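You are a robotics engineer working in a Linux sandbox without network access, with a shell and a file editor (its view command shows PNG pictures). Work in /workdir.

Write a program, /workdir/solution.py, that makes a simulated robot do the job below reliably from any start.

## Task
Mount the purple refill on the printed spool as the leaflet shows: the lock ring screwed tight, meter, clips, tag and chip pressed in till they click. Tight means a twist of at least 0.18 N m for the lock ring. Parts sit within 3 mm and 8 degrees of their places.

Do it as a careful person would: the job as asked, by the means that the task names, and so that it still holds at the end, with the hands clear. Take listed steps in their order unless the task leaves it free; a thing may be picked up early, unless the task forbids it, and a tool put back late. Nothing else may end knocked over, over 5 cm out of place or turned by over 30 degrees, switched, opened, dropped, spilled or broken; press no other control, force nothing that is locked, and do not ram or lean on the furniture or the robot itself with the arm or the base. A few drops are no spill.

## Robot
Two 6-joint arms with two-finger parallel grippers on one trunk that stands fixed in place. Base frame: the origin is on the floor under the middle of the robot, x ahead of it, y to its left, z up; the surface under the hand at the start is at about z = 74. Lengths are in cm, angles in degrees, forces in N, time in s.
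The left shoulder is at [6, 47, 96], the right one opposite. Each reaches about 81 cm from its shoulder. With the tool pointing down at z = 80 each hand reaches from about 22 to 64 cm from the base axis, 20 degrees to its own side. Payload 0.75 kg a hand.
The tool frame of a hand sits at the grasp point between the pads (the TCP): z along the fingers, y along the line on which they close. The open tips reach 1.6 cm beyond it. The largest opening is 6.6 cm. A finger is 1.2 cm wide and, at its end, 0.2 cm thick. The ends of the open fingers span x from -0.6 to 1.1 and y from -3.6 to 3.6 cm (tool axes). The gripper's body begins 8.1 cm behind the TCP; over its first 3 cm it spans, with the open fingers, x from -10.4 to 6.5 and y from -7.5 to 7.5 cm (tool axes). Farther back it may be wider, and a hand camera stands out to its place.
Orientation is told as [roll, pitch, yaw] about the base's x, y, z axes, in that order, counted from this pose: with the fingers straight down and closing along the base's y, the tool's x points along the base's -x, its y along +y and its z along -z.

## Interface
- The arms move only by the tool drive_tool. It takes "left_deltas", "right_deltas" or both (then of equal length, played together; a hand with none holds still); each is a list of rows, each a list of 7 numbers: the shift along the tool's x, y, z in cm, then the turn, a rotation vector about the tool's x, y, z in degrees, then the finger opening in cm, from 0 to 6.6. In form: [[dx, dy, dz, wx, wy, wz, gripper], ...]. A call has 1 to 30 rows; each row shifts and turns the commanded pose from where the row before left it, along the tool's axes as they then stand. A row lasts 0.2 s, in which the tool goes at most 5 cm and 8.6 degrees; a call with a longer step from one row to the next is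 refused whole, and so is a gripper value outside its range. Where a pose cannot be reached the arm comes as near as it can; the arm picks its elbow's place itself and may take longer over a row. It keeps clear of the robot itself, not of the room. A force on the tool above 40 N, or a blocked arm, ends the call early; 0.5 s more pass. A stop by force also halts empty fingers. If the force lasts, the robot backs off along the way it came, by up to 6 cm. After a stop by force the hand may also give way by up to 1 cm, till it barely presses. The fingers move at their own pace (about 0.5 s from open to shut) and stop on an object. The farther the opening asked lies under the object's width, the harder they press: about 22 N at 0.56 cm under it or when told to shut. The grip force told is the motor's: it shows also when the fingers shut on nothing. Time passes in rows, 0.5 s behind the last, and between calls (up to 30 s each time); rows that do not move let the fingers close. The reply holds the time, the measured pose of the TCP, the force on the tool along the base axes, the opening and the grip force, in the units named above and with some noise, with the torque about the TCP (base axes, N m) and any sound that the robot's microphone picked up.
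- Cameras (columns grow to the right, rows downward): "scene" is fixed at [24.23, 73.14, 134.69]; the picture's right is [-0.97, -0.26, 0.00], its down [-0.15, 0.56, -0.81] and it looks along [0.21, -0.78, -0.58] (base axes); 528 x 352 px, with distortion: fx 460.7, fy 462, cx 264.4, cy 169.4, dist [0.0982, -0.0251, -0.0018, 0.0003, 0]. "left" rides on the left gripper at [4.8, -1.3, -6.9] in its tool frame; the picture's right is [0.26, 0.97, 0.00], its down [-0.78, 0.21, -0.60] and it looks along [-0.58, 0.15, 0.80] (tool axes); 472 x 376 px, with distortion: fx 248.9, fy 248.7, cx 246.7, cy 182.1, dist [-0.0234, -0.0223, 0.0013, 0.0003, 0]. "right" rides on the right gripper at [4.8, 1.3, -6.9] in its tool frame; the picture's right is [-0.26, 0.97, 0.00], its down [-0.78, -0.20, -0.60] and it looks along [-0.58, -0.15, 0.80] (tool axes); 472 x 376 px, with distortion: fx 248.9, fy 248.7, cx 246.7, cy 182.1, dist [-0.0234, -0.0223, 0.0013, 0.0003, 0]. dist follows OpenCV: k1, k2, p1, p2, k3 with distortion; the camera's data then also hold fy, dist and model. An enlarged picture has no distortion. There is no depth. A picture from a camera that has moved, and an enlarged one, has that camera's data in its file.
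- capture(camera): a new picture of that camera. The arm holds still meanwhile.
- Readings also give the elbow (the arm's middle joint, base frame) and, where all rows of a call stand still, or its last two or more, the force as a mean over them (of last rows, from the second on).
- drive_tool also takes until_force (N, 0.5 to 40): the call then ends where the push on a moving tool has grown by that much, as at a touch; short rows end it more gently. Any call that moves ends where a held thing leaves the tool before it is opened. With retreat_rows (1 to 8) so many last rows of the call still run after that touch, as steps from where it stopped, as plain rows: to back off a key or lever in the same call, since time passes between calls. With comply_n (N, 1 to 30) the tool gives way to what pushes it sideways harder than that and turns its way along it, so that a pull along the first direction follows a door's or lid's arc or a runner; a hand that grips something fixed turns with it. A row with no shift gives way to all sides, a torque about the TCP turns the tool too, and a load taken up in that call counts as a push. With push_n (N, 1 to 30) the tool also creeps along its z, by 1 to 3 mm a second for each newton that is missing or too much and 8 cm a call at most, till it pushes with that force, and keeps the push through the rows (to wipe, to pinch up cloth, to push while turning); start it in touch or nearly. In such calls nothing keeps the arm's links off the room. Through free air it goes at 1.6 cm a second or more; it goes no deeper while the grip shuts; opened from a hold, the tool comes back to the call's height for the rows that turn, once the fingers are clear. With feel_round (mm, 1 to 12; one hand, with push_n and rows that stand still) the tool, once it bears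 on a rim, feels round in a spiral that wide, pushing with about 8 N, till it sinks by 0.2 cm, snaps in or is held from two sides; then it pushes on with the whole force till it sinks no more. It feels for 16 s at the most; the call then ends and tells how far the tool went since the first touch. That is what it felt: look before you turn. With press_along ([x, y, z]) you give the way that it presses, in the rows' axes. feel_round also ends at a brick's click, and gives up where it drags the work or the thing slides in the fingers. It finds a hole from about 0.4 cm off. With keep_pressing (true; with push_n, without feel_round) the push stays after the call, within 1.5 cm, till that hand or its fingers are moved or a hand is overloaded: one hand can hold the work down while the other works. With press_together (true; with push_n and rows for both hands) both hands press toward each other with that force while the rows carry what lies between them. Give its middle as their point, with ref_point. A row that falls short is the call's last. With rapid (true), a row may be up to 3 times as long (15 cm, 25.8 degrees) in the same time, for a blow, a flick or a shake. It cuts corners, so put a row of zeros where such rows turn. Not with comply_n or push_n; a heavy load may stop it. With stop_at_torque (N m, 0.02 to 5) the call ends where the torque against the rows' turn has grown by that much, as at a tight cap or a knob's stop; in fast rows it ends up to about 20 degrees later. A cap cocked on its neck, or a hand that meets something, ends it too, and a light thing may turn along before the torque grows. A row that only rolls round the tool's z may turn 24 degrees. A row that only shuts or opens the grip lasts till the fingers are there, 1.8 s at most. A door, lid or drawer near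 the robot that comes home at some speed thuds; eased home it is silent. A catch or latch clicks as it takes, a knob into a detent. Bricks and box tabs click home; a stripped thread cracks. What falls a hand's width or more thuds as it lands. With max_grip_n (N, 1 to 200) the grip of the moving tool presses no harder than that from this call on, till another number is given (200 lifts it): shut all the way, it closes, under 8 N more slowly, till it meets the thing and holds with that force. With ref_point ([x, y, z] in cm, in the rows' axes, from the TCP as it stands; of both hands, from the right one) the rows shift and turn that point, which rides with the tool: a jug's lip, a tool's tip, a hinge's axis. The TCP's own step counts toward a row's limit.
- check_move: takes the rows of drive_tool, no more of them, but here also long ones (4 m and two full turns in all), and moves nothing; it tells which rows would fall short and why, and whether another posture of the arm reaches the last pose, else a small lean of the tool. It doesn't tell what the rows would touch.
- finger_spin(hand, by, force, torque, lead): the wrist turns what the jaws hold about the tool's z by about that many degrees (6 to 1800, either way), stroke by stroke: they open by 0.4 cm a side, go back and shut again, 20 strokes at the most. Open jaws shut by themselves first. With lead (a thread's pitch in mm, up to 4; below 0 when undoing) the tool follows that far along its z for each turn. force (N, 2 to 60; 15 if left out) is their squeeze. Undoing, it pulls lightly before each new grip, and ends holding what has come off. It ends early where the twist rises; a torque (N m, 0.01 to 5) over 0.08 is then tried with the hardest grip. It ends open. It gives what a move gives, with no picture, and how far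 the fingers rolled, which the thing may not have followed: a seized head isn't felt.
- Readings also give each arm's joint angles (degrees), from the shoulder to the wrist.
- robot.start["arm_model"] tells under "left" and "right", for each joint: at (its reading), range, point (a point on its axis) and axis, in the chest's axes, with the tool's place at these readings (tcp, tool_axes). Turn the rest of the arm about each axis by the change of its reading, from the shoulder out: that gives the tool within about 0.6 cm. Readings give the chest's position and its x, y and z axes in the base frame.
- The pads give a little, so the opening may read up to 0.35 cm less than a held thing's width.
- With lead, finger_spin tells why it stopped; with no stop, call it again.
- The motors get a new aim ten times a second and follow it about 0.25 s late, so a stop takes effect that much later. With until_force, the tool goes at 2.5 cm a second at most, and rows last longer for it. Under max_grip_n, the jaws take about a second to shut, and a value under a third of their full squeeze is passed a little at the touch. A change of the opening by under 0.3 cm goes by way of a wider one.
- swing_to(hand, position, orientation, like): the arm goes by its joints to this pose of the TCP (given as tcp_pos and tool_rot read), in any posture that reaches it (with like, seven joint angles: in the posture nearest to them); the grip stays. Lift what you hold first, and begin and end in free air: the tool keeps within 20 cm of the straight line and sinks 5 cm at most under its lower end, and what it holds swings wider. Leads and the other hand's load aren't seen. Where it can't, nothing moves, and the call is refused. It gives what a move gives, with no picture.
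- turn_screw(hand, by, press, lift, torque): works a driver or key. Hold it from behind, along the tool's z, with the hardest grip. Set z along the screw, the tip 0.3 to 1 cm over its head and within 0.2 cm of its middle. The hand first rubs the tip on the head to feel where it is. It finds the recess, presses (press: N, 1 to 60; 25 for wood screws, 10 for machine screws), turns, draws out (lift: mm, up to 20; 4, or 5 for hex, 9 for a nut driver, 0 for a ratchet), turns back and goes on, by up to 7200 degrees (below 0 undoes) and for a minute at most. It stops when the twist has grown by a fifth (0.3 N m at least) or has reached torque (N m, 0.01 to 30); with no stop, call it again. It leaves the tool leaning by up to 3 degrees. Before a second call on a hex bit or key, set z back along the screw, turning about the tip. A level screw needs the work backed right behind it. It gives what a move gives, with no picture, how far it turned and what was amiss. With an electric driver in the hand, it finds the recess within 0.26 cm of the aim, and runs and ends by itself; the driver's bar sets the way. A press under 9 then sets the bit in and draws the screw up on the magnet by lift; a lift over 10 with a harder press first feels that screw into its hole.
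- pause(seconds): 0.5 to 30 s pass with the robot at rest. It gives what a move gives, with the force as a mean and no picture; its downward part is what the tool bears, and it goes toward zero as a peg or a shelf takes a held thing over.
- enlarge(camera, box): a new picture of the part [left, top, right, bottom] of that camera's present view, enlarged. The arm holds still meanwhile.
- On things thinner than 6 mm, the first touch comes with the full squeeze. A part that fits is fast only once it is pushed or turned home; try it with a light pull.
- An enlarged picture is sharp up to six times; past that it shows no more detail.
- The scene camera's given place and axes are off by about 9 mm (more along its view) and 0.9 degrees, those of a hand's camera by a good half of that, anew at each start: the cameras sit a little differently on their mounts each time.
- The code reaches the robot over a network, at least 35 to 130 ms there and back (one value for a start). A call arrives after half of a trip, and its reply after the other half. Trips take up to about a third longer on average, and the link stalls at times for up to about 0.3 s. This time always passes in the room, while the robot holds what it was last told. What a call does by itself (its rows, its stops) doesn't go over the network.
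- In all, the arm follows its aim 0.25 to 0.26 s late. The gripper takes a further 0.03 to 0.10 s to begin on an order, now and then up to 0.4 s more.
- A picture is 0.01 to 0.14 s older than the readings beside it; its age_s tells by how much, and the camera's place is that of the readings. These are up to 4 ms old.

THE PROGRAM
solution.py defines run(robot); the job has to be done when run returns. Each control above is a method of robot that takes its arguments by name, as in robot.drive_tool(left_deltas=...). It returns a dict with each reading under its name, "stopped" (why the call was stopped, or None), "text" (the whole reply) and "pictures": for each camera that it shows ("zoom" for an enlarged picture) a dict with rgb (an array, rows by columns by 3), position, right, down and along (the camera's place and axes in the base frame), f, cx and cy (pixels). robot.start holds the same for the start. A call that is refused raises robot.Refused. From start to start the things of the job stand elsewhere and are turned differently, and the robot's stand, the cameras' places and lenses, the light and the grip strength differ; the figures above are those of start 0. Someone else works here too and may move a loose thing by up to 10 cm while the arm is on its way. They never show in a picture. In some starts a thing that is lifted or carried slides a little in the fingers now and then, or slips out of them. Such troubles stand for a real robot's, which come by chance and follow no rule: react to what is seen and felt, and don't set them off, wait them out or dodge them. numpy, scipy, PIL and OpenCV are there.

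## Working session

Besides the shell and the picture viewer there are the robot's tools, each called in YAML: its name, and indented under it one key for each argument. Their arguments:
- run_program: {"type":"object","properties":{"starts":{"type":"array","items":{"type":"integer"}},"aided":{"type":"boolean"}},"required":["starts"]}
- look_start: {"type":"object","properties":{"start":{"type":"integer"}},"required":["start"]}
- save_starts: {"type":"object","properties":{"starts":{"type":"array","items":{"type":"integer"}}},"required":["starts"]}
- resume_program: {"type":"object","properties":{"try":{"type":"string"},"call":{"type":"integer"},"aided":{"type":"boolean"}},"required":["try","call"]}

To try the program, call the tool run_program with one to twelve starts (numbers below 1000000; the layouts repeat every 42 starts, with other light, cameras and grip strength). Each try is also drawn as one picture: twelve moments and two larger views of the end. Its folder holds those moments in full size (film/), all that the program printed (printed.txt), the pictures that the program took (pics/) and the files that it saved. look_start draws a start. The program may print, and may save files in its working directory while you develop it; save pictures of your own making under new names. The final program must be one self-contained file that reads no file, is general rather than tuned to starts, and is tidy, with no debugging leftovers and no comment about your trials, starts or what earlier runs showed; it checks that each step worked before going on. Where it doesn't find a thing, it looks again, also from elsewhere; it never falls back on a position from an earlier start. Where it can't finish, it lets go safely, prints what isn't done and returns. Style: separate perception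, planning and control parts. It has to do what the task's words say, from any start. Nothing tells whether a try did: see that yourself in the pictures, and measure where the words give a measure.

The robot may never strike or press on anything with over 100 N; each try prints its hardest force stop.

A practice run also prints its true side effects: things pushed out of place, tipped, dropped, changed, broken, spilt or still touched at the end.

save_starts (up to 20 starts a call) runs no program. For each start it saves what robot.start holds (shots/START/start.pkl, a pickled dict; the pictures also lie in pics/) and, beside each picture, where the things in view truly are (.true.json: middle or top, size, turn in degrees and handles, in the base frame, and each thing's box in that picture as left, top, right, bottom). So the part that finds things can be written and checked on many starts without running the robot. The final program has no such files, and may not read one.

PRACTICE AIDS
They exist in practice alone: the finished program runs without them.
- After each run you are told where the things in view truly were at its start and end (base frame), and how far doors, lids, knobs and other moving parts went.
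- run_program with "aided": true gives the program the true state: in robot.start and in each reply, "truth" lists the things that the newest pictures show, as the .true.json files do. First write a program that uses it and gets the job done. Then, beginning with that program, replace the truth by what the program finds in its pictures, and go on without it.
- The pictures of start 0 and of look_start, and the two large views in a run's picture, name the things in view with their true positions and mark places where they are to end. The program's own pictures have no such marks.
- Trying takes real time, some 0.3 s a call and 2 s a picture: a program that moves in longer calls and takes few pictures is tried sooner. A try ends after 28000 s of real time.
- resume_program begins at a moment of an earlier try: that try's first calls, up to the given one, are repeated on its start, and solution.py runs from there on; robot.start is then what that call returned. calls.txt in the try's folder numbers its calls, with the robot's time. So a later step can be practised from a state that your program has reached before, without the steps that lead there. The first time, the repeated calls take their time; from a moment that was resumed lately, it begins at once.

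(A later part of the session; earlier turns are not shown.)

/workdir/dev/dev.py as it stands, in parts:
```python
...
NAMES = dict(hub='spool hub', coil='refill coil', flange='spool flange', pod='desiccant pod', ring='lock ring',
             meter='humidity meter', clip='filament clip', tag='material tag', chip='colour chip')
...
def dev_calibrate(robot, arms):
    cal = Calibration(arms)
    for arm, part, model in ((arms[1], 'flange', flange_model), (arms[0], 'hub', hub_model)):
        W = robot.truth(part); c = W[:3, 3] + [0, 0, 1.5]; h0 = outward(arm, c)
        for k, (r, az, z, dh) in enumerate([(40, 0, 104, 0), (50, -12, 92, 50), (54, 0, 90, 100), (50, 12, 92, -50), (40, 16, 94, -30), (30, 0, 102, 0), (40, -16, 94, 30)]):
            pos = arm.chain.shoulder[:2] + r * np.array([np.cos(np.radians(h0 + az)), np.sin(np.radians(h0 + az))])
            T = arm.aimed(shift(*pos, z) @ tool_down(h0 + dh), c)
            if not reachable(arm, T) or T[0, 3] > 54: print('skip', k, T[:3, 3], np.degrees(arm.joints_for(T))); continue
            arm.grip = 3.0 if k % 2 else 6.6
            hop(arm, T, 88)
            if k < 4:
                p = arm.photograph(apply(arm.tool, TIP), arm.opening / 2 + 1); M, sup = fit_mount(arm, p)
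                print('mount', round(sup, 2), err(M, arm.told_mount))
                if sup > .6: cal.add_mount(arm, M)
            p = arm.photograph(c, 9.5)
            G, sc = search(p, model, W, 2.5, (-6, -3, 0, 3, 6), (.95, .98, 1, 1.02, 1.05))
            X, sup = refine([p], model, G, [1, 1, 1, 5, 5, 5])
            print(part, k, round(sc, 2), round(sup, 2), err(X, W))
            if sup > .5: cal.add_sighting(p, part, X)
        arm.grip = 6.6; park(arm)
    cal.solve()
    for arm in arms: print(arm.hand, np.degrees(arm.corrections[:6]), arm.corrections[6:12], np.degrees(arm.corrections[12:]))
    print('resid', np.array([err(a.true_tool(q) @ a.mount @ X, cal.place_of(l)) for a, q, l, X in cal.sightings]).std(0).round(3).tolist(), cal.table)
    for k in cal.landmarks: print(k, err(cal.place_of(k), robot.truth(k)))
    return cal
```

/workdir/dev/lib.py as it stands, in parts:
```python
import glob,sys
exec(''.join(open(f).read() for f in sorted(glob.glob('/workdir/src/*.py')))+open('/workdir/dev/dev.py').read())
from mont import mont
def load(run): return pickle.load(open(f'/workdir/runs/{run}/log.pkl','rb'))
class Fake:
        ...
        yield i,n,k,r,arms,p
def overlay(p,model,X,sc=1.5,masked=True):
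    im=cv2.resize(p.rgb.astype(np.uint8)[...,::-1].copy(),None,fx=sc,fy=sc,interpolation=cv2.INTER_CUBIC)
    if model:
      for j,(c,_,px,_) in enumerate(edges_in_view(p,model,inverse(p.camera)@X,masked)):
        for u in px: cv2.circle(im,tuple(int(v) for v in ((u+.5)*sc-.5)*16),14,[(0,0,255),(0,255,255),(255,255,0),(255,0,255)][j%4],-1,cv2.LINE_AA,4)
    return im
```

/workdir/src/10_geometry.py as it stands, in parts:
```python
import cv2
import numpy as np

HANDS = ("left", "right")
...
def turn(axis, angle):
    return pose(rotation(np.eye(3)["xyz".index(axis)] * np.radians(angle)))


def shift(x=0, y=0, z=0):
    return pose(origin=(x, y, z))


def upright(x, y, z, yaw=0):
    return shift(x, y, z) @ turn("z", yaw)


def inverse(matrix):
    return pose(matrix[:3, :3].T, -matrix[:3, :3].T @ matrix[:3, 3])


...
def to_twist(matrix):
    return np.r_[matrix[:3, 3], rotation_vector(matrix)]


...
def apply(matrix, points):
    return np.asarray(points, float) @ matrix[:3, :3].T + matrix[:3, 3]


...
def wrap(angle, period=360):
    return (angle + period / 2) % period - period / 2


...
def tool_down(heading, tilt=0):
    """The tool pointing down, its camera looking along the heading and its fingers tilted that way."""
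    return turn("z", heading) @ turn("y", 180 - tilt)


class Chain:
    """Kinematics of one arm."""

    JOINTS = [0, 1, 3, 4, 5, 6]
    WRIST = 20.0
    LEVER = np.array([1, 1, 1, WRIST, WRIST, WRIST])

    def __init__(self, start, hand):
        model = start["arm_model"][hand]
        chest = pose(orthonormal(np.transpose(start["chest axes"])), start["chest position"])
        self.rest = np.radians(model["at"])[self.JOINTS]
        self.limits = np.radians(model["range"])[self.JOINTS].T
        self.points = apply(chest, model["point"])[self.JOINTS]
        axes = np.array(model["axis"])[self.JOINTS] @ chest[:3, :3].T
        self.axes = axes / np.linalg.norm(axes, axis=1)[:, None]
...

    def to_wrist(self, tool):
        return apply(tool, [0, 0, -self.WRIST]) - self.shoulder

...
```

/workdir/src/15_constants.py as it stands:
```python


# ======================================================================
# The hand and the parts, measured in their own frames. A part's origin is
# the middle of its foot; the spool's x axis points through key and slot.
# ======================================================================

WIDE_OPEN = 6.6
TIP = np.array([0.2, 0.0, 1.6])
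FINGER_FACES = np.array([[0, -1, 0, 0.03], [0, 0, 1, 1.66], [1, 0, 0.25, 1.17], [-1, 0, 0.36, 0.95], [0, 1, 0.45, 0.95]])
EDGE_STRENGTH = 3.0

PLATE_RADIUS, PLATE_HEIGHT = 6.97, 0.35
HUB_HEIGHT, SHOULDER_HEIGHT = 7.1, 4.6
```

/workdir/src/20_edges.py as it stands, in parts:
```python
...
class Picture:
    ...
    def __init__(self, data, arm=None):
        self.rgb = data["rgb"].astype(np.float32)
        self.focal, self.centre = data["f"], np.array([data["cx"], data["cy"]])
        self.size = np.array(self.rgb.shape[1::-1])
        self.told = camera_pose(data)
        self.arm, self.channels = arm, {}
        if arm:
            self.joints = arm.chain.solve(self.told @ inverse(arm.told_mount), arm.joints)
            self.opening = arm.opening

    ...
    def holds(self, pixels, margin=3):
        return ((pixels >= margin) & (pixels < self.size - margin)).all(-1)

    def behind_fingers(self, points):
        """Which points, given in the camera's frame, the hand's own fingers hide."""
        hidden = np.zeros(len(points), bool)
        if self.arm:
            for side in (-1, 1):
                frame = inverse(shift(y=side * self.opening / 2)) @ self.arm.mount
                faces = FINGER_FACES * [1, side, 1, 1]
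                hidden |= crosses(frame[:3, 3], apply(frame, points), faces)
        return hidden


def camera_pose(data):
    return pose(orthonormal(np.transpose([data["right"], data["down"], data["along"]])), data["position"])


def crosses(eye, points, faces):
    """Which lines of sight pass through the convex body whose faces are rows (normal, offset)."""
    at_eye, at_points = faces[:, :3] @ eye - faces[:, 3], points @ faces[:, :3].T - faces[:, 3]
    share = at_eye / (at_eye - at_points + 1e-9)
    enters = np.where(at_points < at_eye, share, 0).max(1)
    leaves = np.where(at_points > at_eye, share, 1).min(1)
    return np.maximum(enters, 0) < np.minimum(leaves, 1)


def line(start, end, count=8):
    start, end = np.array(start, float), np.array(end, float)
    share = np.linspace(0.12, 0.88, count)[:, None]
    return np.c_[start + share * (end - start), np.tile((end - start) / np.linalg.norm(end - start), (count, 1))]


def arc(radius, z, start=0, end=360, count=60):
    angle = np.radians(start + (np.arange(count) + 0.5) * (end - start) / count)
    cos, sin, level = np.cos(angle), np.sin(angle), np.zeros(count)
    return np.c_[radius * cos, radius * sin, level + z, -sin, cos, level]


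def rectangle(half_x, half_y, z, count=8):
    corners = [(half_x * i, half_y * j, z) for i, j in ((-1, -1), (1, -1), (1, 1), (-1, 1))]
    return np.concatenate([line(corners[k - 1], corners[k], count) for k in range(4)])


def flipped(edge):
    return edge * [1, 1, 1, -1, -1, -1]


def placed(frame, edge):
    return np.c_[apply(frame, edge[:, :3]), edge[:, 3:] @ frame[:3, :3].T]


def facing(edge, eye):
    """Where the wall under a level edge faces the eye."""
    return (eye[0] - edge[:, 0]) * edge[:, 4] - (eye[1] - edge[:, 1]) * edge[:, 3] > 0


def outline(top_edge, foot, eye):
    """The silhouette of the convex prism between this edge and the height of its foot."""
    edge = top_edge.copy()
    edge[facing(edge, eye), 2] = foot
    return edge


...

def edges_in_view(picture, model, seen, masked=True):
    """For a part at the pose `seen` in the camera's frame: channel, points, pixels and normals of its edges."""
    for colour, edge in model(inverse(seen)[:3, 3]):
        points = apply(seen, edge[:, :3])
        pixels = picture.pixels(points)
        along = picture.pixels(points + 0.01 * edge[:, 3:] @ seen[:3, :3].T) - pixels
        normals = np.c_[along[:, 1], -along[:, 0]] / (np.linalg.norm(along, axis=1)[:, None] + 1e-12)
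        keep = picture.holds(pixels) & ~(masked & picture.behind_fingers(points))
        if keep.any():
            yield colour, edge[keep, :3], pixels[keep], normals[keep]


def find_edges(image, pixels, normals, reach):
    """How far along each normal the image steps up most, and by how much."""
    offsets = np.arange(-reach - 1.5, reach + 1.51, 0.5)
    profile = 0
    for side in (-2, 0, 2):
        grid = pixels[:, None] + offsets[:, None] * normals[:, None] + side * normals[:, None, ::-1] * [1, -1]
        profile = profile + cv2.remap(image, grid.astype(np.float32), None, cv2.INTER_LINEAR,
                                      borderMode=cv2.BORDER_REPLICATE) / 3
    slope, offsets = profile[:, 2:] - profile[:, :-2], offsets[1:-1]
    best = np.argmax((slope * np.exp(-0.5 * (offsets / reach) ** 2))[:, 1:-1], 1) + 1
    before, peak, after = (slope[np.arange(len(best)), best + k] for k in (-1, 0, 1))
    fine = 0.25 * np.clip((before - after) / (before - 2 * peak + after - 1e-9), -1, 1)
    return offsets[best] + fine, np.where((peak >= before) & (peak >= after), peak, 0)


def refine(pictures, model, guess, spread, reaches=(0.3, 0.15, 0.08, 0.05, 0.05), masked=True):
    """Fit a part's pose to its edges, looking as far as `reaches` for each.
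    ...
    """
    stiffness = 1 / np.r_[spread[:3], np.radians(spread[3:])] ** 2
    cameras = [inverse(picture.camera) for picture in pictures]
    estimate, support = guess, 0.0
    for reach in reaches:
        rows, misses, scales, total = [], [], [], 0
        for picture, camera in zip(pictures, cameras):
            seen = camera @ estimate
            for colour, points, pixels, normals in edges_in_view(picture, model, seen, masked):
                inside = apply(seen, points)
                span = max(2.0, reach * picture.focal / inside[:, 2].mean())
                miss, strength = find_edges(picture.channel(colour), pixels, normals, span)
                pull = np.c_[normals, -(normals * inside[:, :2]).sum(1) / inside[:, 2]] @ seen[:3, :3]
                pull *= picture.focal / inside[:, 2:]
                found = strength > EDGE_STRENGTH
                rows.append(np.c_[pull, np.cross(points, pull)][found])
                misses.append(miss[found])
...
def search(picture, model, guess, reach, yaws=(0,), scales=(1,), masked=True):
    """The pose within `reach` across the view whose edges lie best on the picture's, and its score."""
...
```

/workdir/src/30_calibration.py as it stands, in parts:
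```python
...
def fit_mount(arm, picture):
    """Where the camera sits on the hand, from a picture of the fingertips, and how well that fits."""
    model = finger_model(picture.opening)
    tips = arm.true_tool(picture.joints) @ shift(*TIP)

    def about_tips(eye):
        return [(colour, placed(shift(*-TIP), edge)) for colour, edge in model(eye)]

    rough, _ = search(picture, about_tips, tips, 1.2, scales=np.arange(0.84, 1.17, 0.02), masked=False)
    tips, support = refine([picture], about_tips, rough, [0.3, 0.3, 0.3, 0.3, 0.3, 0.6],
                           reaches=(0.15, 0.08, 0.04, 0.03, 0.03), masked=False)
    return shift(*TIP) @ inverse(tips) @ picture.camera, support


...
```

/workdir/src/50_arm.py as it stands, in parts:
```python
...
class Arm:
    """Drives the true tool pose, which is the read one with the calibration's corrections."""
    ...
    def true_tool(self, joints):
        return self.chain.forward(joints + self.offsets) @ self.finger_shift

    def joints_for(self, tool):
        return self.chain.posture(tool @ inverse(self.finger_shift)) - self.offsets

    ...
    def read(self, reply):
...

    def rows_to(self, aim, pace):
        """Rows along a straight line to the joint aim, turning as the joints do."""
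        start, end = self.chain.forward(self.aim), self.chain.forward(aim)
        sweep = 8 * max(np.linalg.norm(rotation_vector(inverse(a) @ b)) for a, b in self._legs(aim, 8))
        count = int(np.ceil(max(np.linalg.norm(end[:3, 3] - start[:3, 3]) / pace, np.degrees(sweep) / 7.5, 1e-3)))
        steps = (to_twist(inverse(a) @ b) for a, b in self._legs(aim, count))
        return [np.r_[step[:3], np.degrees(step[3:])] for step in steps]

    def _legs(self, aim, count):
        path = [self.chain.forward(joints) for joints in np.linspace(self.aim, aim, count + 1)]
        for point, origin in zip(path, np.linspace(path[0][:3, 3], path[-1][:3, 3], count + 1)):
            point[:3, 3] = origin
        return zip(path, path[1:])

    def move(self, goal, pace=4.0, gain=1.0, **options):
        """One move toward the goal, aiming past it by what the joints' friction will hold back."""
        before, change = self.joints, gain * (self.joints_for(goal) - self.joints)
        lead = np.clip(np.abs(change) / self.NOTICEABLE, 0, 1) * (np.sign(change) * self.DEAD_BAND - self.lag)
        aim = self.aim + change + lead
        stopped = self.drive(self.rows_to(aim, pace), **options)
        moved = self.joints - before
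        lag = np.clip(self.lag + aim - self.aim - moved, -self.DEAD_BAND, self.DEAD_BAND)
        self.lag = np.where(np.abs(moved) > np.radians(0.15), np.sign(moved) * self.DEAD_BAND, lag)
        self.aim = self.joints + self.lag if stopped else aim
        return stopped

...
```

View /tmp/a.png

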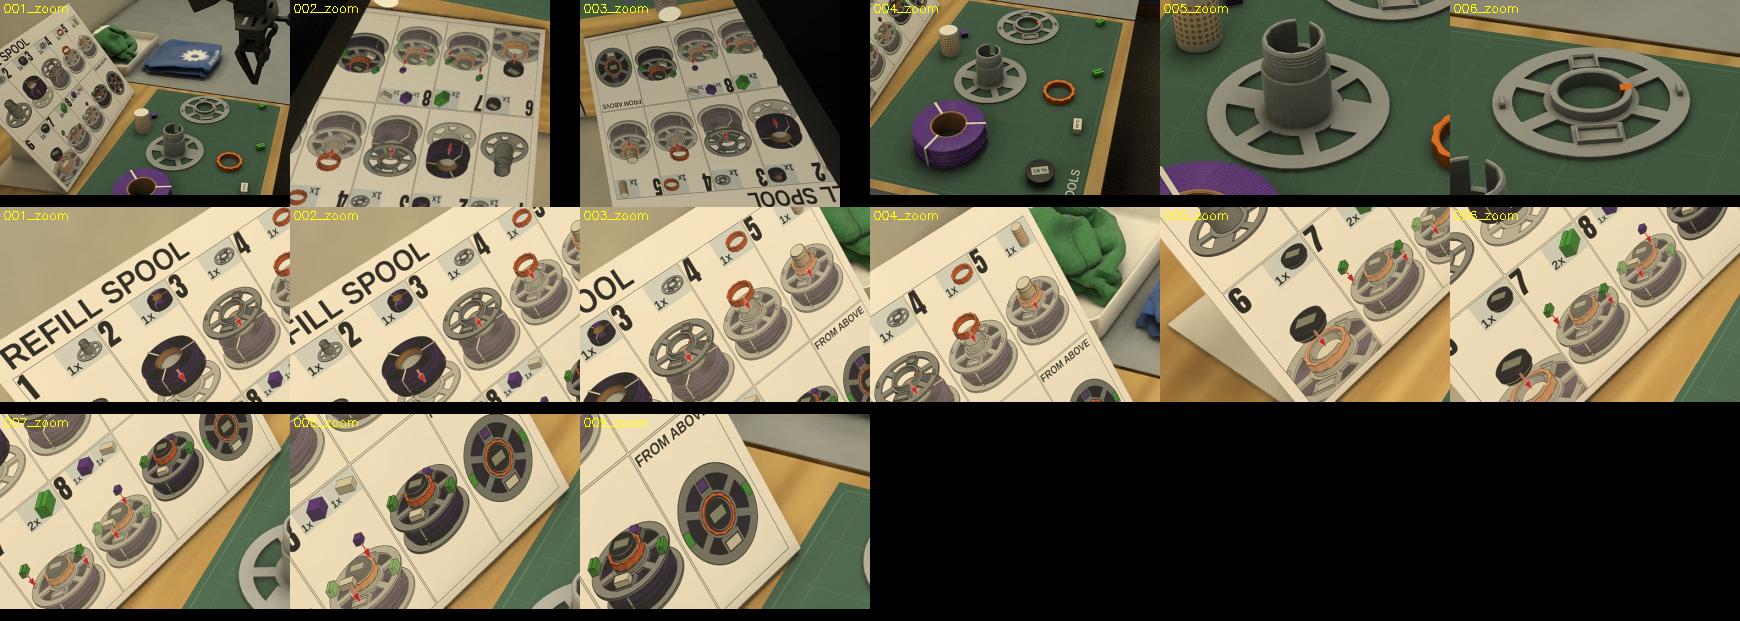

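```bash
cd /workdir; python - <<'E'
s=open('src/10_geometry.py').read()
s=s.replace("import cv2\n","from dataclasses import dataclass\nfrom typing import Callable\n\nimport cv2\n",1)
open('src/10_geometry.py','w').write(s)
s=open('src/20_edges.py').read()
a=s.index("def outline("); b=s.index("def find_edges")
s=s[:a]+'''def edges_in_view(picture, shape, seen):
    """For a shape at the pose `seen` in the camera's frame: channel, points, pixels and normals of its edges."""
    eye = inverse(seen)[:3, 3]
    for colour, edge in shape.edges(eye):
        points = apply(seen, edge[:, :3])
        pixels = picture.pixels(points)
        along = picture.pixels(points + 0.01 * edge[:, 3:] @ seen[:3, :3].T) - pixels
        normals = np.c_[along[:, 1], -along[:, 0]] / (np.linalg.norm(along, axis=1)[:, None] + 1e-12)
        keep = picture.holds(pixels) & ~picture.hides(points) & ~behind_body(eye, edge[:, :3], shape.body, -0.08)
        if keep.any():
            yield colour, edge[keep, :3], pixels[keep], normals[keep]


'''+s[b:]
a=s.index("    def behind_fingers"); b=s.index("def camera_pose")
s=s[:a]+'''    def hides(self, points):
        """Which points, given in the camera's frame, lie behind the fingers or a thing in the way."""
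        hidden = np.zeros(len(points), bool)
        for side in self.fingers:
            frame = shift(y=-side * self.opening / 2) @ self.arm.mount
            hidden |= behind_faces(frame[:3, 3], apply(frame, points), FINGER_FACES * [1, side, 1, 1])
        for frame, body in self.in_the_way:
            hidden |= behind_body(frame[:3, 3], apply(frame, points), body, 0.06)
        return hidden

    def behind(self, things):
        """This picture, with these things taken to hide what lies behind them."""
        self.in_the_way = [(inverse(thing.place) @ self.camera, thing.part.body) for thing in things]
        return self


'''+s[b:]
s=s.replace("        self.arm, self.channels = arm, {}\n","        self.arm, self.channels = arm, {}\n        self.fingers, self.in_the_way = (-1, 1) if arm else (), []\n")
s=s.replace("def crosses(","def behind_faces(")
s=s.replace("def line(start",'''def behind_body(eye, points, body, margin):
    """Which lines of sight pass through a body made of tubes (inner radius, outer radius, foot, top)."""
    hidden, sight = np.zeros(len(points), bool), eye - points
    nearest = -(points[:, :2] * sight[:, :2]).sum(1) / ((sight[:, :2] ** 2).sum(1) + 1e-9)
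    for inner, outer, foot, top in body:
        enters, leaves = np.sort(np.clip(([[foot - margin], [top + margin]] - points[:, 2]) / sight[:, 2], 0, 1), 0)
        radii = [np.hypot(*(points + share[:, None] * sight)[:, :2].T)
                 for share in (enters, leaves, np.clip(nearest, enters, leaves))]
        hidden |= (leaves > enters) & (radii[2] < outer + margin) & (np.maximum(*radii[:2]) > inner - margin)
    return hidden


def line(start''')
s=s.replace(", masked=True","").replace(", masked)",")").replace("model","shape")
open('src/20_edges.py','w').write(s)
s=open('src/30_calibration.py').read()
a=s.index('    model = finger_model'); b=s.index("    return shift(*TIP) @ inverse(tips)")
s=s[:a]+'''    picture.fingers, shape = (), fingertips(picture.opening)
    tips, _ = search(picture, shape, arm.true_tool(picture.joints) @ shift(*TIP), 1.2, scales=np.arange(0.84, 1.17, 0.02))
    tips, support = refine([picture], shape, tips, [0.3, 0.3, 0.3, 0.3, 0.3, 0.6], (0.15, 0.08, 0.04, 0.03, 0.03))
'''+s[b:]
open('src/30_calibration.py','w').write(s)
E
cat > src/25_models.py <<'E'


# ======================================================================
# Perception: the parts' shapes.
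# ======================================================================

@dataclass(frozen=True, eq=False)
class Grip:
    """Where the fingertips take a part: at these headings, this far above its foot and beside its axis."""
    headings: tuple
    width: float
    height: float
    offset: float = 0.0


@dataclass(frozen=True, eq=False)
class Part:
    name: str
    edges: Callable          # the eye's place -> [(colour channel, edge)]
    body: tuple = ()         # tubes: (inner radius, outer radius, foot, top)
    symmetry: float = 360    # the turn after which it looks the same; 0 if it is round
    grips: tuple = ()

    @property
    def radius(self):
        return max(tube[1] for tube in self.body)

    @property
    def height(self):
        return max(tube[3] for tube in self.body)


def plate_edges():
    z, edges = PLATE_HEIGHT, [arc(PLATE_RADIUS, PLATE_HEIGHT, count=90)]
    for start, end in ((-22, 22), (38, 72), (108, 142), (158, 202), (218, 245), (295, 322)):
        edges += [flipped(arc(5.57, z, start, end, 8)), arc(3.39, z, start + 5, end - 5, 5)]
    for angle, half in ((30, 0.6), (90, 1.1), (150, 0.6), (210, 0.6), (270, 1.8), (330, 0.6)):
        sides = np.r_[line([3.45, -half, z], [5.2, -half, z]), line([5.2, half, z], [3.45, half, z])]
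        edges.append(placed(turn("z", angle), sides))
    return np.concatenate(edges)


def neck_edges():
    z = HUB_HEIGHT
    slot = np.r_[line([1.88, 0.54, z], [2.12, 0.54, z], 5), line([2.12, -0.54, z], [1.88, -0.54, z], 5)]
    return np.r_[arc(2.17, z, 17, 343, 44), flipped(arc(1.99, z, 18, 342, 44)), slot]


def lobed_edge(z, count=96):
    edge = arc(1, z, count=count)
    angle = 12 * np.arctan2(edge[:, 1], edge[:, 0])[:, None]
    outward, along = edge[:, :3] * [1, 1, 0], edge[:, 3:]
    return np.c_[outward * (2.88 + 0.082 * np.cos(angle)) + [0, 0, z], along - 0.34 * np.sin(angle) * outward]


def fixed_edges(*edges):
    return lambda eye: edges


def block_edges(top_colour, side_colour, half_x, half_y, top, foot=0.0):
    upper, lower = rectangle(half_x, half_y, top, 12), rectangle(half_x, half_y, foot)
    return lambda eye: [(top_colour, upper), (side_colour, lower[facing(lower, eye)])]


def meter_edges(eye):
    rim = arc(2.23, 1.64)
    return [(pale, rectangle(1.3, 0.7, 1.73, 14)), (not_green, rim[~facing(rim, eye)])]


def fingertips(opening):
    """The inner edges of both fingertips, about the middle between them."""
    y = opening / 2
    edge = np.r_[line([-1.2, -y - 0.19, -2], [-0.5, -y, 0], 20), line([-0.5, -y, 0], [0.5, -y, 0], 20)]
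    return Part("fingers", fixed_edges((dark, np.r_[edge, flipped(edge * [1, -1, 1, 1, -1, 1])])))


ANY_WAY, ALONG, ACROSS = tuple(range(0, 360, 15)), (0, 180), (90, 270)
PLATE_BODY = (0, PLATE_RADIUS, 0, PLATE_HEIGHT)

HUB = Part("hub", fixed_edges((pale, np.r_[plate_edges(), neck_edges()])),
           (PLATE_BODY, (1.9, 2.53, 0, SHOULDER_HEIGHT), (2.0, 2.2, 0, HUB_HEIGHT)), 360,
           (Grip(tuple(h for h in ANY_WAY if abs(wrap(h - 90, 180)) > 35), 4.45, 5.2),))
NECK = Part("neck", fixed_edges((pale, neck_edges())), HUB.body)
COIL = Part("coil", fixed_edges((violet, arc(5.79, 4.13, count=90)), (warm, np.r_[arc(3.0, 4.13), flipped(arc(2.69, 4.13))])),
            ((2.7, 5.8, 0, 4.2),), 0, (Grip(ANY_WAY, 3.1, 2.7, 4.25), Grip(ANY_WAY, 3.1, 2.7, -4.25)))
FLANGE = Part("flange", fixed_edges((pale, np.r_[plate_edges(), arc(2.87, 1.09, 15, 345), flipped(arc(2.345, 1.09, 15, 345))])),
              ((2.35, PLATE_RADIUS, 0, PLATE_HEIGHT), (2.35, 2.87, 0, 1.15)), 360, (Grip(ANY_WAY, 5.75, 0.5),))
RING = Part("ring", fixed_edges((warm, np.r_[lobed_edge(1.17), flipped(arc(2.31, 1.12))])),
            ((2.3, 2.85, 0, 1.2),), 30, (Grip(tuple(range(0, 360, 30)), 5.9, 0.3),))
POD = Part("pod", fixed_edges((pale, np.r_[arc(1.85, 5.57), arc(1.85, 0.1)])),
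           ((0, 1.85, 0, 5.7),), 0, (Grip(ANY_WAY, 3.7, 4.6),))
METER = Part("meter", meter_edges, ((0, 2.25, 0, 1.7),), 180, (Grip(ANY_WAY, 4.5, 1.0),))
CLIP = Part("clip", block_edges(green, green, 0.595, 0.99, 1.27), ((0, 1.1, 0, 1.3),), 180,
            (Grip(ALONG, 2.0, 0.4), Grip(ACROSS, 1.2, 0.4)))
TAG = Part("tag", block_edges(pale, not_green, 1.3, 0.7, 1.2), ((0, 1.4, 0, 1.2),), 180,
           (Grip(ALONG, 1.4, 0.55), Grip(ACROSS, 2.6, 0.55)))
CHIP = Part("chip", block_edges(violet, violet, 0.7, 0.7, 1.2, 0.06), ((0, 0.9, 0, 1.2),), 90,
            (Grip(ALONG + ACROSS, 1.4, 0.55),))


@dataclass(eq=False)
class Thing:
    """A part where it was last seen."""
    part: Part
    place: np.ndarray

    @property
    def middle(self):
        return apply(self.place, [0, 0, self.part.height / 2])
E
python - <<'E'
s=open('/workdir/src/25_models.py').read()
print(len(s))
E
sed -i 's/def edges_in_view(picture, shape, seen):/def edges_in_view(picture, shape, seen):/' src/20_edges.py
python - <<'E'
s=open('/workdir/dev/dev.py').read()
s=s.replace("flange_model","FLANGE").replace("hub_model","HUB")
open('/workdir/dev/dev.py','w').write(s)
s=open('/workdir/dev/lib.py').read().replace(",masked=True","").replace(",masked)",")")
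open('/workdir/dev/lib.py','w').write(s)
E
cat > src/40_planning.py <<'E'


# ======================================================================
# Planning: which hand takes a part how, where it is set down, and on what way.
# ======================================================================

def hand_points(opening, camera):
    """Points on the outside of the hand, in the tool's frame: (fingers, body and camera)."""
    fingers = [[x, side * (opening / 2 + y), TIP[2] - back]
               for back in (0, 0.8, 1.6, 2.5, 3.5, 5, 7) for side in (-1, 1)
               for x, y in ((-0.3 - 0.35 * back, 0.1 * back), (0.7 + 0.23 * back, 0.15 + 0.36 * back),
                            (-0.3 - 0.1 * back, 0.15 + 0.36 * back), (0.7 + 0.23 * back, 0))]
    body = [[x, y, -8.1] for x in np.linspace(-10.4, 6.5, 7) for y in np.linspace(-7.5, 7.5, 6)]
    body += [[x, y, z] for x in (-10.4, 6.5) for y in (-7.5, 0, 7.5) for z in (-11, -16)]
    lens = apply(camera, [[x, y, z] for x in (-2, 0, 2) for y in (-2, 2) for z in (0, -2.3)])
    return np.array(fingers), np.r_[body, lens]


def moved_points(poses, points):
    return np.einsum("nij,mj->nmi", poses[:, :3, :3], points) + poses[:, None, :3, 3]


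def strain(arm, tools):
    """How awkward these tool poses are for the arm: 0 for easy, infinite for out of reach."""
    wrist = tools[:, :3, 3] - Chain.WRIST * tools[:, :3, 2] - arm.chain.shoulder
    span = np.linalg.norm(wrist, axis=1)
    azimuth = np.arctan2(wrist[:, 1], wrist[:, 0])
    slope = np.arcsin(wrist[:, 2] / span) - np.arccos(np.clip(span / FULL_SPAN, 0, 1))
    forearm = np.c_[np.cos(slope) * np.cos(azimuth), np.cos(slope) * np.sin(azimuth), np.sin(slope)]
    hinge = np.cross(forearm, tools[:, :3, 2])
    hinge /= np.linalg.norm(hinge, axis=1)[:, None]
    bend = np.degrees(np.arccos((forearm * tools[:, :3, 2]).sum(1)))
    roll = np.degrees(np.arccos(np.clip((hinge * tools[:, :3, 1]).sum(1), -1, 1)))
    level = hinge[:, 1] * np.cos(azimuth) - hinge[:, 0] * np.sin(azimuth)
    possible = (span < FULL_SPAN - 1.6) & (span > 22) & (bend > 25) & (bend < 116) & (roll < 163) & (level > 0.3)
    return np.where(possible, (np.maximum(span - 52, 0) / 4) ** 2 + (roll / 150) ** 4, np.inf)


class Layout:
    """What is known of the table: the parts, the free mat and the leaflet."""

    def __init__(self):
        self.table, self.things = 74.0, []
        self.mat = None
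        self.leaflet = None

    def clearance(self, points, without=()):
        """The distance from each point to the nearest part, the leaflet or the robot's trunk."""
        distance = np.minimum(points[..., 0] - TRUNK_FRONT, self.leaflet[3] - points @ self.leaflet[:3])
        for thing in self.things:
            if thing not in without:
                local = apply(inverse(thing.place), points)
                radius = np.hypot(local[..., 0], local[..., 1])
                for _, outer, _, top in thing.part.body:
                    distance = np.minimum(distance, np.maximum(radius - outer, local[..., 2] - top))
        return distance

    def crowding(self, arm, tools, opening, held=None):
        """How near the hand comes to things at these poses: 0 for well clear, infinite for touching."""
        fingers, body = (moved_points(tools, points) for points in hand_points(opening, arm.mount))
        room = np.minimum(self.clearance(body).min(1), body[..., 2].min(1) - self.table) - 0.5
        room = np.minimum(room, 4 * self.clearance(fingers, [held]).min(1))
        return np.where(room > 0.2, (np.maximum(2 - room, 0)) ** 2, np.inf)

    def free_spots(self, radius, without):
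        """Spots on the mat with this much room around them, and how much room there is to spare."""
        spots, room = self.mat
        for thing in self.things:
            if thing not in without:
                room = np.minimum(room, np.hypot(*(spots - thing.place[:2, 3]).T) - thing.part.radius)
        return spots[room > radius], room[room > radius] - radius


def opening_for(grip):
    return min(grip.width + 1.3, WIDE_OPEN)


def grasp_pose(part, grip, heading, tilt):
    """The tool's pose in the part's frame; a tilted finger keeps its lower corner at the grip's height."""
    forward = min(part.height - grip.height, 1.2) / 2 * np.tan(np.radians(tilt))
    tips = shift(forward, grip.offset, grip.height + 0.5 * abs(np.sin(np.radians(tilt))))
    return turn("z", heading) @ tips @ tool_down(0, tilt) @ shift(*-TIP)


@dataclass
class Transfer:
    """One hand's way of taking a thing and bringing it to a place."""
    arm: "Arm"
    grip: Grip
    grasp: np.ndarray
    goal: np.ndarray
    final: bool = True


class Planner:
    """Weighs all grasps of one thing, for both hands."""

    TILTS = (0, 10, -10, 18, -18, 26, -26, 33, -33, 40)
    RELAY_COST = 5.0

    def __init__(self, layout, arms, thing):
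        self.layout, self.arms, self.thing = layout, arms, thing
        part = thing.part
        choices = [(grip, heading, tilt) for grip in part.grips for heading in grip.headings for tilt in self.TILTS]
        self.grips = [grip for grip, _, _ in choices]
        self.tilts = np.array([tilt for _, _, tilt in choices])
        self.grasps = np.array([grasp_pose(part, *choice) for choice in choices])
        self.picking = {arm: self.cost(arm, thing.place) + (self.tilts / 18) ** 2 + (self.tilts < 0) * 0.3 for arm in arms}

    def reaching(self, arm, place):
        tools = place @ self.grasps
        return np.maximum(strain(arm, tools), 0.5 * strain(arm, shift(z=7) @ tools))

    def cost(self, arm, place):
        cost = self.reaching(arm, place)
        for grip in self.thing.part.grips:
            chosen = np.isfinite(cost) & [other is grip for other in self.grips]
            if chosen.any():
                cost[chosen] += self.layout.crowding(arm, place @ self.grasps[chosen], opening_for(grip), self.thing)
        return cost

    def placing(self, arm, goals, steepest):
        """For each grasp the cost of the easiest of these goals, and which that is."""
        costs = np.array([self.cost(arm, goal) for goal in goals])
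        return np.where(np.abs(self.tilts) <= steepest, costs.min(0) + (self.tilts / 18) ** 2, np.inf), costs.argmin(0)

    def plan(self, goals, steepest):
        """The next transfer toward one of the goals: straight there, or to a spot where it is taken anew."""
        placing = {arm: self.placing(arm, goals, steepest) for arm in self.arms}
        best, least = None, np.inf
        for arm, (cost, which) in placing.items():
            cost = cost + self.picking[arm]
            if cost.min() < least:
                k, least = cost.argmin(), cost.min()
                best = Transfer(arm, self.grips[k], self.grasps[k], goals[which[k]])
        if least > self.RELAY_COST:
            relay, cost = self.relay({arm: cost for arm, (cost, _) in placing.items()})
            if cost + self.RELAY_COST < least:
                return relay
        return best

    def relay(self, placing):
        """The best transfer to a free spot from which a hand can go on at these costs, and the cost of both."""
        spots, room = self.layout.free_spots(self.thing.part.radius + 1.2, [self.thing])
        places = [(upright(*spot, self.layout.table, yaw), np.maximum(2.5 - spare, 0))
                  for spot, spare in zip(spots, room) if not (spot % 3).any()
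                  for yaw in range(0, int(self.thing.part.symmetry) or 1, 45)]

        def both_legs(place, weigh):
            costs = {arm: weigh(arm, place) for arm in self.arms}
            first = min(((self.picking[arm] + costs[arm], arm) for arm in self.arms), key=lambda leg: leg[0].min())
            second = min((placing[arm] + costs[arm] + (self.tilts / 18) ** 2).min() for arm in self.arms)
            k = first[0].argmin()
            return Transfer(first[1], self.grips[k], self.grasps[k], place, False), first[0][k] + second

        places.sort(key=lambda entry: both_legs(entry[0], self.reaching)[1] + entry[1])
        options = [(*both_legs(place, self.cost), narrow) for place, narrow in places[:60]]
        return min(((relay, cost + narrow) for relay, cost, narrow in options), key=lambda o: o[1], default=(None, np.inf))


def way(layout, arm, goal, held=None):
    """Tool poses that lead to the goal with hand and load clear of things: up, across and down."""
    start = arm.tool
    fingers, body = hand_points(arm.grip, arm.mount)
    points = np.r_[fingers, body]
    if held:
        part = held.part
        rim = np.r_[arc(part.radius, 0, count=16)[:, :3], arc(part.radius / 2, 0, count=8)[:, :3], [[0, 0, 0]]]
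        points = np.r_[points, apply(inverse(start) @ held.place, rim)]
    best, most = None, -np.inf
    for back in (0, 5, 10):
        for rise in np.arange(0, 15, 1.5):
            level = min(start[2, 3], goal[2, 3]) + rise
            ends = [shift(z=max(level - end[2, 3], 0)) @ end for end in (start, goal)]
            if back:
                ends = [ends[0], *(shift(x=-back * (end[0, 3] > 45)) @ end for end in ends), ends[1]]
            path = np.concatenate([arm.between(a, b, 9) for a, b in zip(ends, ends[1:])])
            swept = moved_points(path, points)
            room = min(layout.clearance(swept, [held]).min(), swept[..., 2].min() - layout.table)
            if room > most:
                best, most = ends, room
            if room > 1.4:
                return [*ends, goal]
    return [*best, goal]
E
cat >> src/15_constants.py <<'E'

FULL_SPAN = 60.58
TRUNK_FRONT = 14.0
E
python - <<'E'
s=open('/workdir/src/50_arm.py').read()
a=s.index("    def rows_to"); b=s.index("    def move(")
s=s[:a]+'''    def rows_to(self, aim, pace):
        """Rows that lead the commanded pose to the joint aim."""
        def steps(count):
            path = self.chain.path(self.aim, aim, count)
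            return np.array([to_twist(inverse(a) @ b) for a, b in zip(path, path[1:])]) * np.r_[1, 1, 1, [180 / np.pi] * 3]

        shifts, turns = np.linalg.norm(steps(8).reshape(8, 2, 3), axis=2).max(0) * 8
        return steps(int(max(shifts / pace, turns / min(7.5, 2.5 * pace + 1))) + 1)

    def between(self, start, end, count):
        return self.chain.path(self.joints_for(start), self.joints_for(end), count, start, end)

'''+s[b:]
open('/workdir/src/50_arm.py','w').write(s)
s=open('/workdir/src/10_geometry.py').read()
s=s.replace('''    def to_wrist''','''    def path(self, first, last, count, start=None, end=None):
        """Tool poses along a straight line between two postures, turning as the joints do."""
        path = np.array([self.forward(joints) for joints in np.linspace(first, last, count + 1)])
        start, end = path[0] if start is None else start, path[-1] if end is None else end
        path[:, :3, 3] = np.linspace(start[:3, 3], end[:3, 3], count + 1)
        return path

    def to_wrist''')
s=s.replace('''    def to_wrist''','''    def give(self, joints, force):
        """How far the soft joints give under this force on the tool (N along the base axes)."""
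        return self.forward(joints, True)[1][:3].T @ force / 100 / self.STIFFNESS

    def to_wrist''').replace("    WRIST = 20.0\n","    WRIST = 20.0\n    STIFFNESS = np.array([43, 265, 227, 10, 37, 10])\n")
open('/workdir/src/10_geometry.py','w').write(s)
E
dev/build.sh dev/dev.py dev/x1.py; cd dev; cat > p1.py <<'E'
from lib import *
import json
PARTS={NAMES[p.name]:p for p in (HUB,COIL,FLANGE,RING,POD,METER,CLIP,TAG,CHIP)}
def truth_layout(T):
    L=Layout()
    for t in T:
        if t['name'] in PARTS: L.things.append(Thing(PARTS[t['name']],upright(*t['centre'][:2],74,t['yaw']+15*(t['name']=='lock ring'))))
    px,py=[t['centre'][:2] for t in T if t['name']=='blue pulley'][0]
    g=np.array([(x,y) for x in range(15,76) for y in range(-35,60)],float)
    room=np.minimum.reduce([g[:,0]-(px-18),px+21-g[:,0],g[:,1]-(py-60),py-2-g[:,1]]); L.mat=(g[room>0],room[room>0])
    L.leaflet=np.array([.93,0,-.36,.93*(px+21)-.36*74]); return L
if __name__=='__main__':
  for n in range(20):
    S=pickle.load(open(f'/workdir/shots/{n}/start.pkl','rb')); arms=[Arm(Fake(S),h) for h in HANDS]
    L=truth_layout(json.load(open(f'/workdir/shots/{n}/pics/000_scene.true.json'))['things']); hub=L.things[0]
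    sp,room=L.free_spots(7.8,[hub]); d=[np.hypot(*(sp-a.chain.shoulder[:2]).T) for a in arms]
    print(n,len(sp),'hub',hub.place[:2,3],'nearest site L %.1f R %.1f'%(d[0].min(),d[1].min()) if len(sp) else '',sp[d[0].argmin()] if len(sp) else '', ' '.join('%s %.0f/%.0f'%(t.part.name,*[min(c.min(),99) for c in Planner(L,arms,t).picking.values()]) for t in L.things))
E
time python p1.py
```

```text
4756
0 65 hub [52.  6.] nearest site L 57.4 R 64.5 [49.  9.] hub 2/6 coil 0/99 flange 99/0 pod 99/99 ring 0/2 meter 0/99 clip 0/0 clip 99/0 tag 0/6 chip 99/6
1 142 hub [48.   3.9] nearest site L 36.4 R 61.9 [37. 28.] hub 1/4 coil 0/99 flange 99/0 pod 0/99 ring 0/0 meter 0/8 clip 0/2 clip 0/1 tag 3/0 chip 0/99
2 204 hub [39.   1.2] nearest site L 47.5 R 48.6 [37. 11.] hub 0/1 coil 0/99 flange 99/0 pod 6/0 ring 1/0 meter 0/2 clip 0/7 clip 0/99 tag 99/0 chip 99/6
3 148 hub [57.6  7.6] nearest site L 34.0 R 71.4 [37. 33.] hub 3/99 coil 0/99 flange 99/2 pod 0/7 ring 1/0 meter 0/99 clip 3/0 clip 2/3 tag 0/99 chip 0/2
4 76 hub [52.5 16.9] nearest site L 52.5 R 75.6 [51. 20.] hub 0/99 coil 0/99 flange 7/6 pod 0/99 ring 0/1 meter 2/99 clip 0/2 clip 5/0 tag 0/10 chip 0/99
5 237 hub [50.8  7.5] nearest site L 43.4 R 60.4 [40. 20.] hub 2/7 coil 0/99 flange 99/0 pod 3/0 ring 0/0 meter 0/99 clip 1/0 clip 0/9 tag 2/0 chip 0/5
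6 123 hub [51.4 11.8] nearest site L 44.8 R 68.2 [41. 19.] hub 1/99 coil 0/99 flange 7/1 pod 0/7 ring 0/3 meter 0/99 clip 0/2 clip 0/99 tag 0/0 chip 4/0
7 185 hub [55.3  0.1] nearest site L 59.4 R 55.2 [49.  6.] hub 5/5 coil 0/99 flange 99/1 pod 0/99 ring 1/0 meter 0/7 clip 99/0 clip 0/4 tag 99/0 chip 7/0
8 201 hub [48.7 -3.1] nearest site L 56.1 R 55.2 [42.  4.] hub 4/2 coil 1/99 flange 99/1 pod 0/99 ring 3/0 meter 0/7 clip 1/0 clip 0/6 tag 0/0 chip 99/0
9 123 hub [49.2 19.6] nearest site L 46.5 R 71.9 [47. 25.] hub 0/99 coil 0/99 flange 2/2 pod 0/0 ring 0/6 meter 1/99 clip 0/5 clip 0/99 tag 0/99 chip 0/4
10 174 hub [47.5 12.7] nearest site L 32.8 R 64.0 [32. 27.] hub 0/99 coil 0/99 flange 6/2 pod 0/5 ring 0/0 meter 0/99 clip 0/0 clip 2/0 tag 6/0 chip 0/0
11 144 hub [51.4 16.4] nearest site L 44.7 R 70.5 [43. 22.] hub 0/99 coil 0/99 flange 2/1 pod 0/99 ring 0/2 meter 0/8 clip 0/99 clip 0/0 tag 0/0 chip 1/0
12 206 hub [51.7  5.7] nearest site L 57.3 R 50.9 [48.  8.] hub 2/6 coil 0/99 flange 99/0 pod 0/0 ring 1/1 meter 0/99 clip 99/0 clip 0/99 tag 0/9 chip 5/0
13 125 hub [52.1 22.8] nearest site L 33.1 R 78.0 [35. 31.] hub 0/99 coil 0/99 flange 1/3 pod 0/99 ring 0/2 meter 0/99 clip 1/99 clip 0/6 tag 0/0 chip 0/99
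14 88 hub [48.3  0.2] nearest site L 59.4 R 56.4 [47.  4.] hub 2/2 coil 0/99 flange 99/0 pod 0/0 ring 0/0 meter 0/9 clip 0/99 clip 0/2 tag 6/0 chip 2/0
15 139 hub [48.4 17.5] nearest site L 46.6 R 70.8 [44. 20.] hub 0/99 coil 0/99 flange 2/1 pod 0/99 ring 0/3 meter 0/99 clip 0/99 clip 0/0 tag 0/0 chip 0/0
16 219 hub [47.5 11.2] nearest site L 40.5 R 63.0 [32. 16.] hub 0/7 coil 0/99 flange 5/1 pod 0/99 ring 0/0 meter 0/99 clip 0/0 clip 0/99 tag 2/0 chip 2/0Traceback (most recent call last):
  File "/workdir/dev/p1.py", line 15, in <module>
    L=truth_layout(json.load(open(f'/workdir/shots/{n}/pics/000_scene.true.json'))['things']); hub=L.things[0]
  File "/workdir/dev/p1.py", line 8, in truth_layout
    px,py=[t['centre'][:2] for t in T if t['name']=='blue pulley'][0]
          ~~~~~~~~~~~~~~~~~~~~~~~~~~~~~~~~~~~~~~~~~~~~~~~~~~~~~~~~^^^
IndexError: list index out of range

real	0m4.055s
user	0m3.933s
sys	0m0.108s
```

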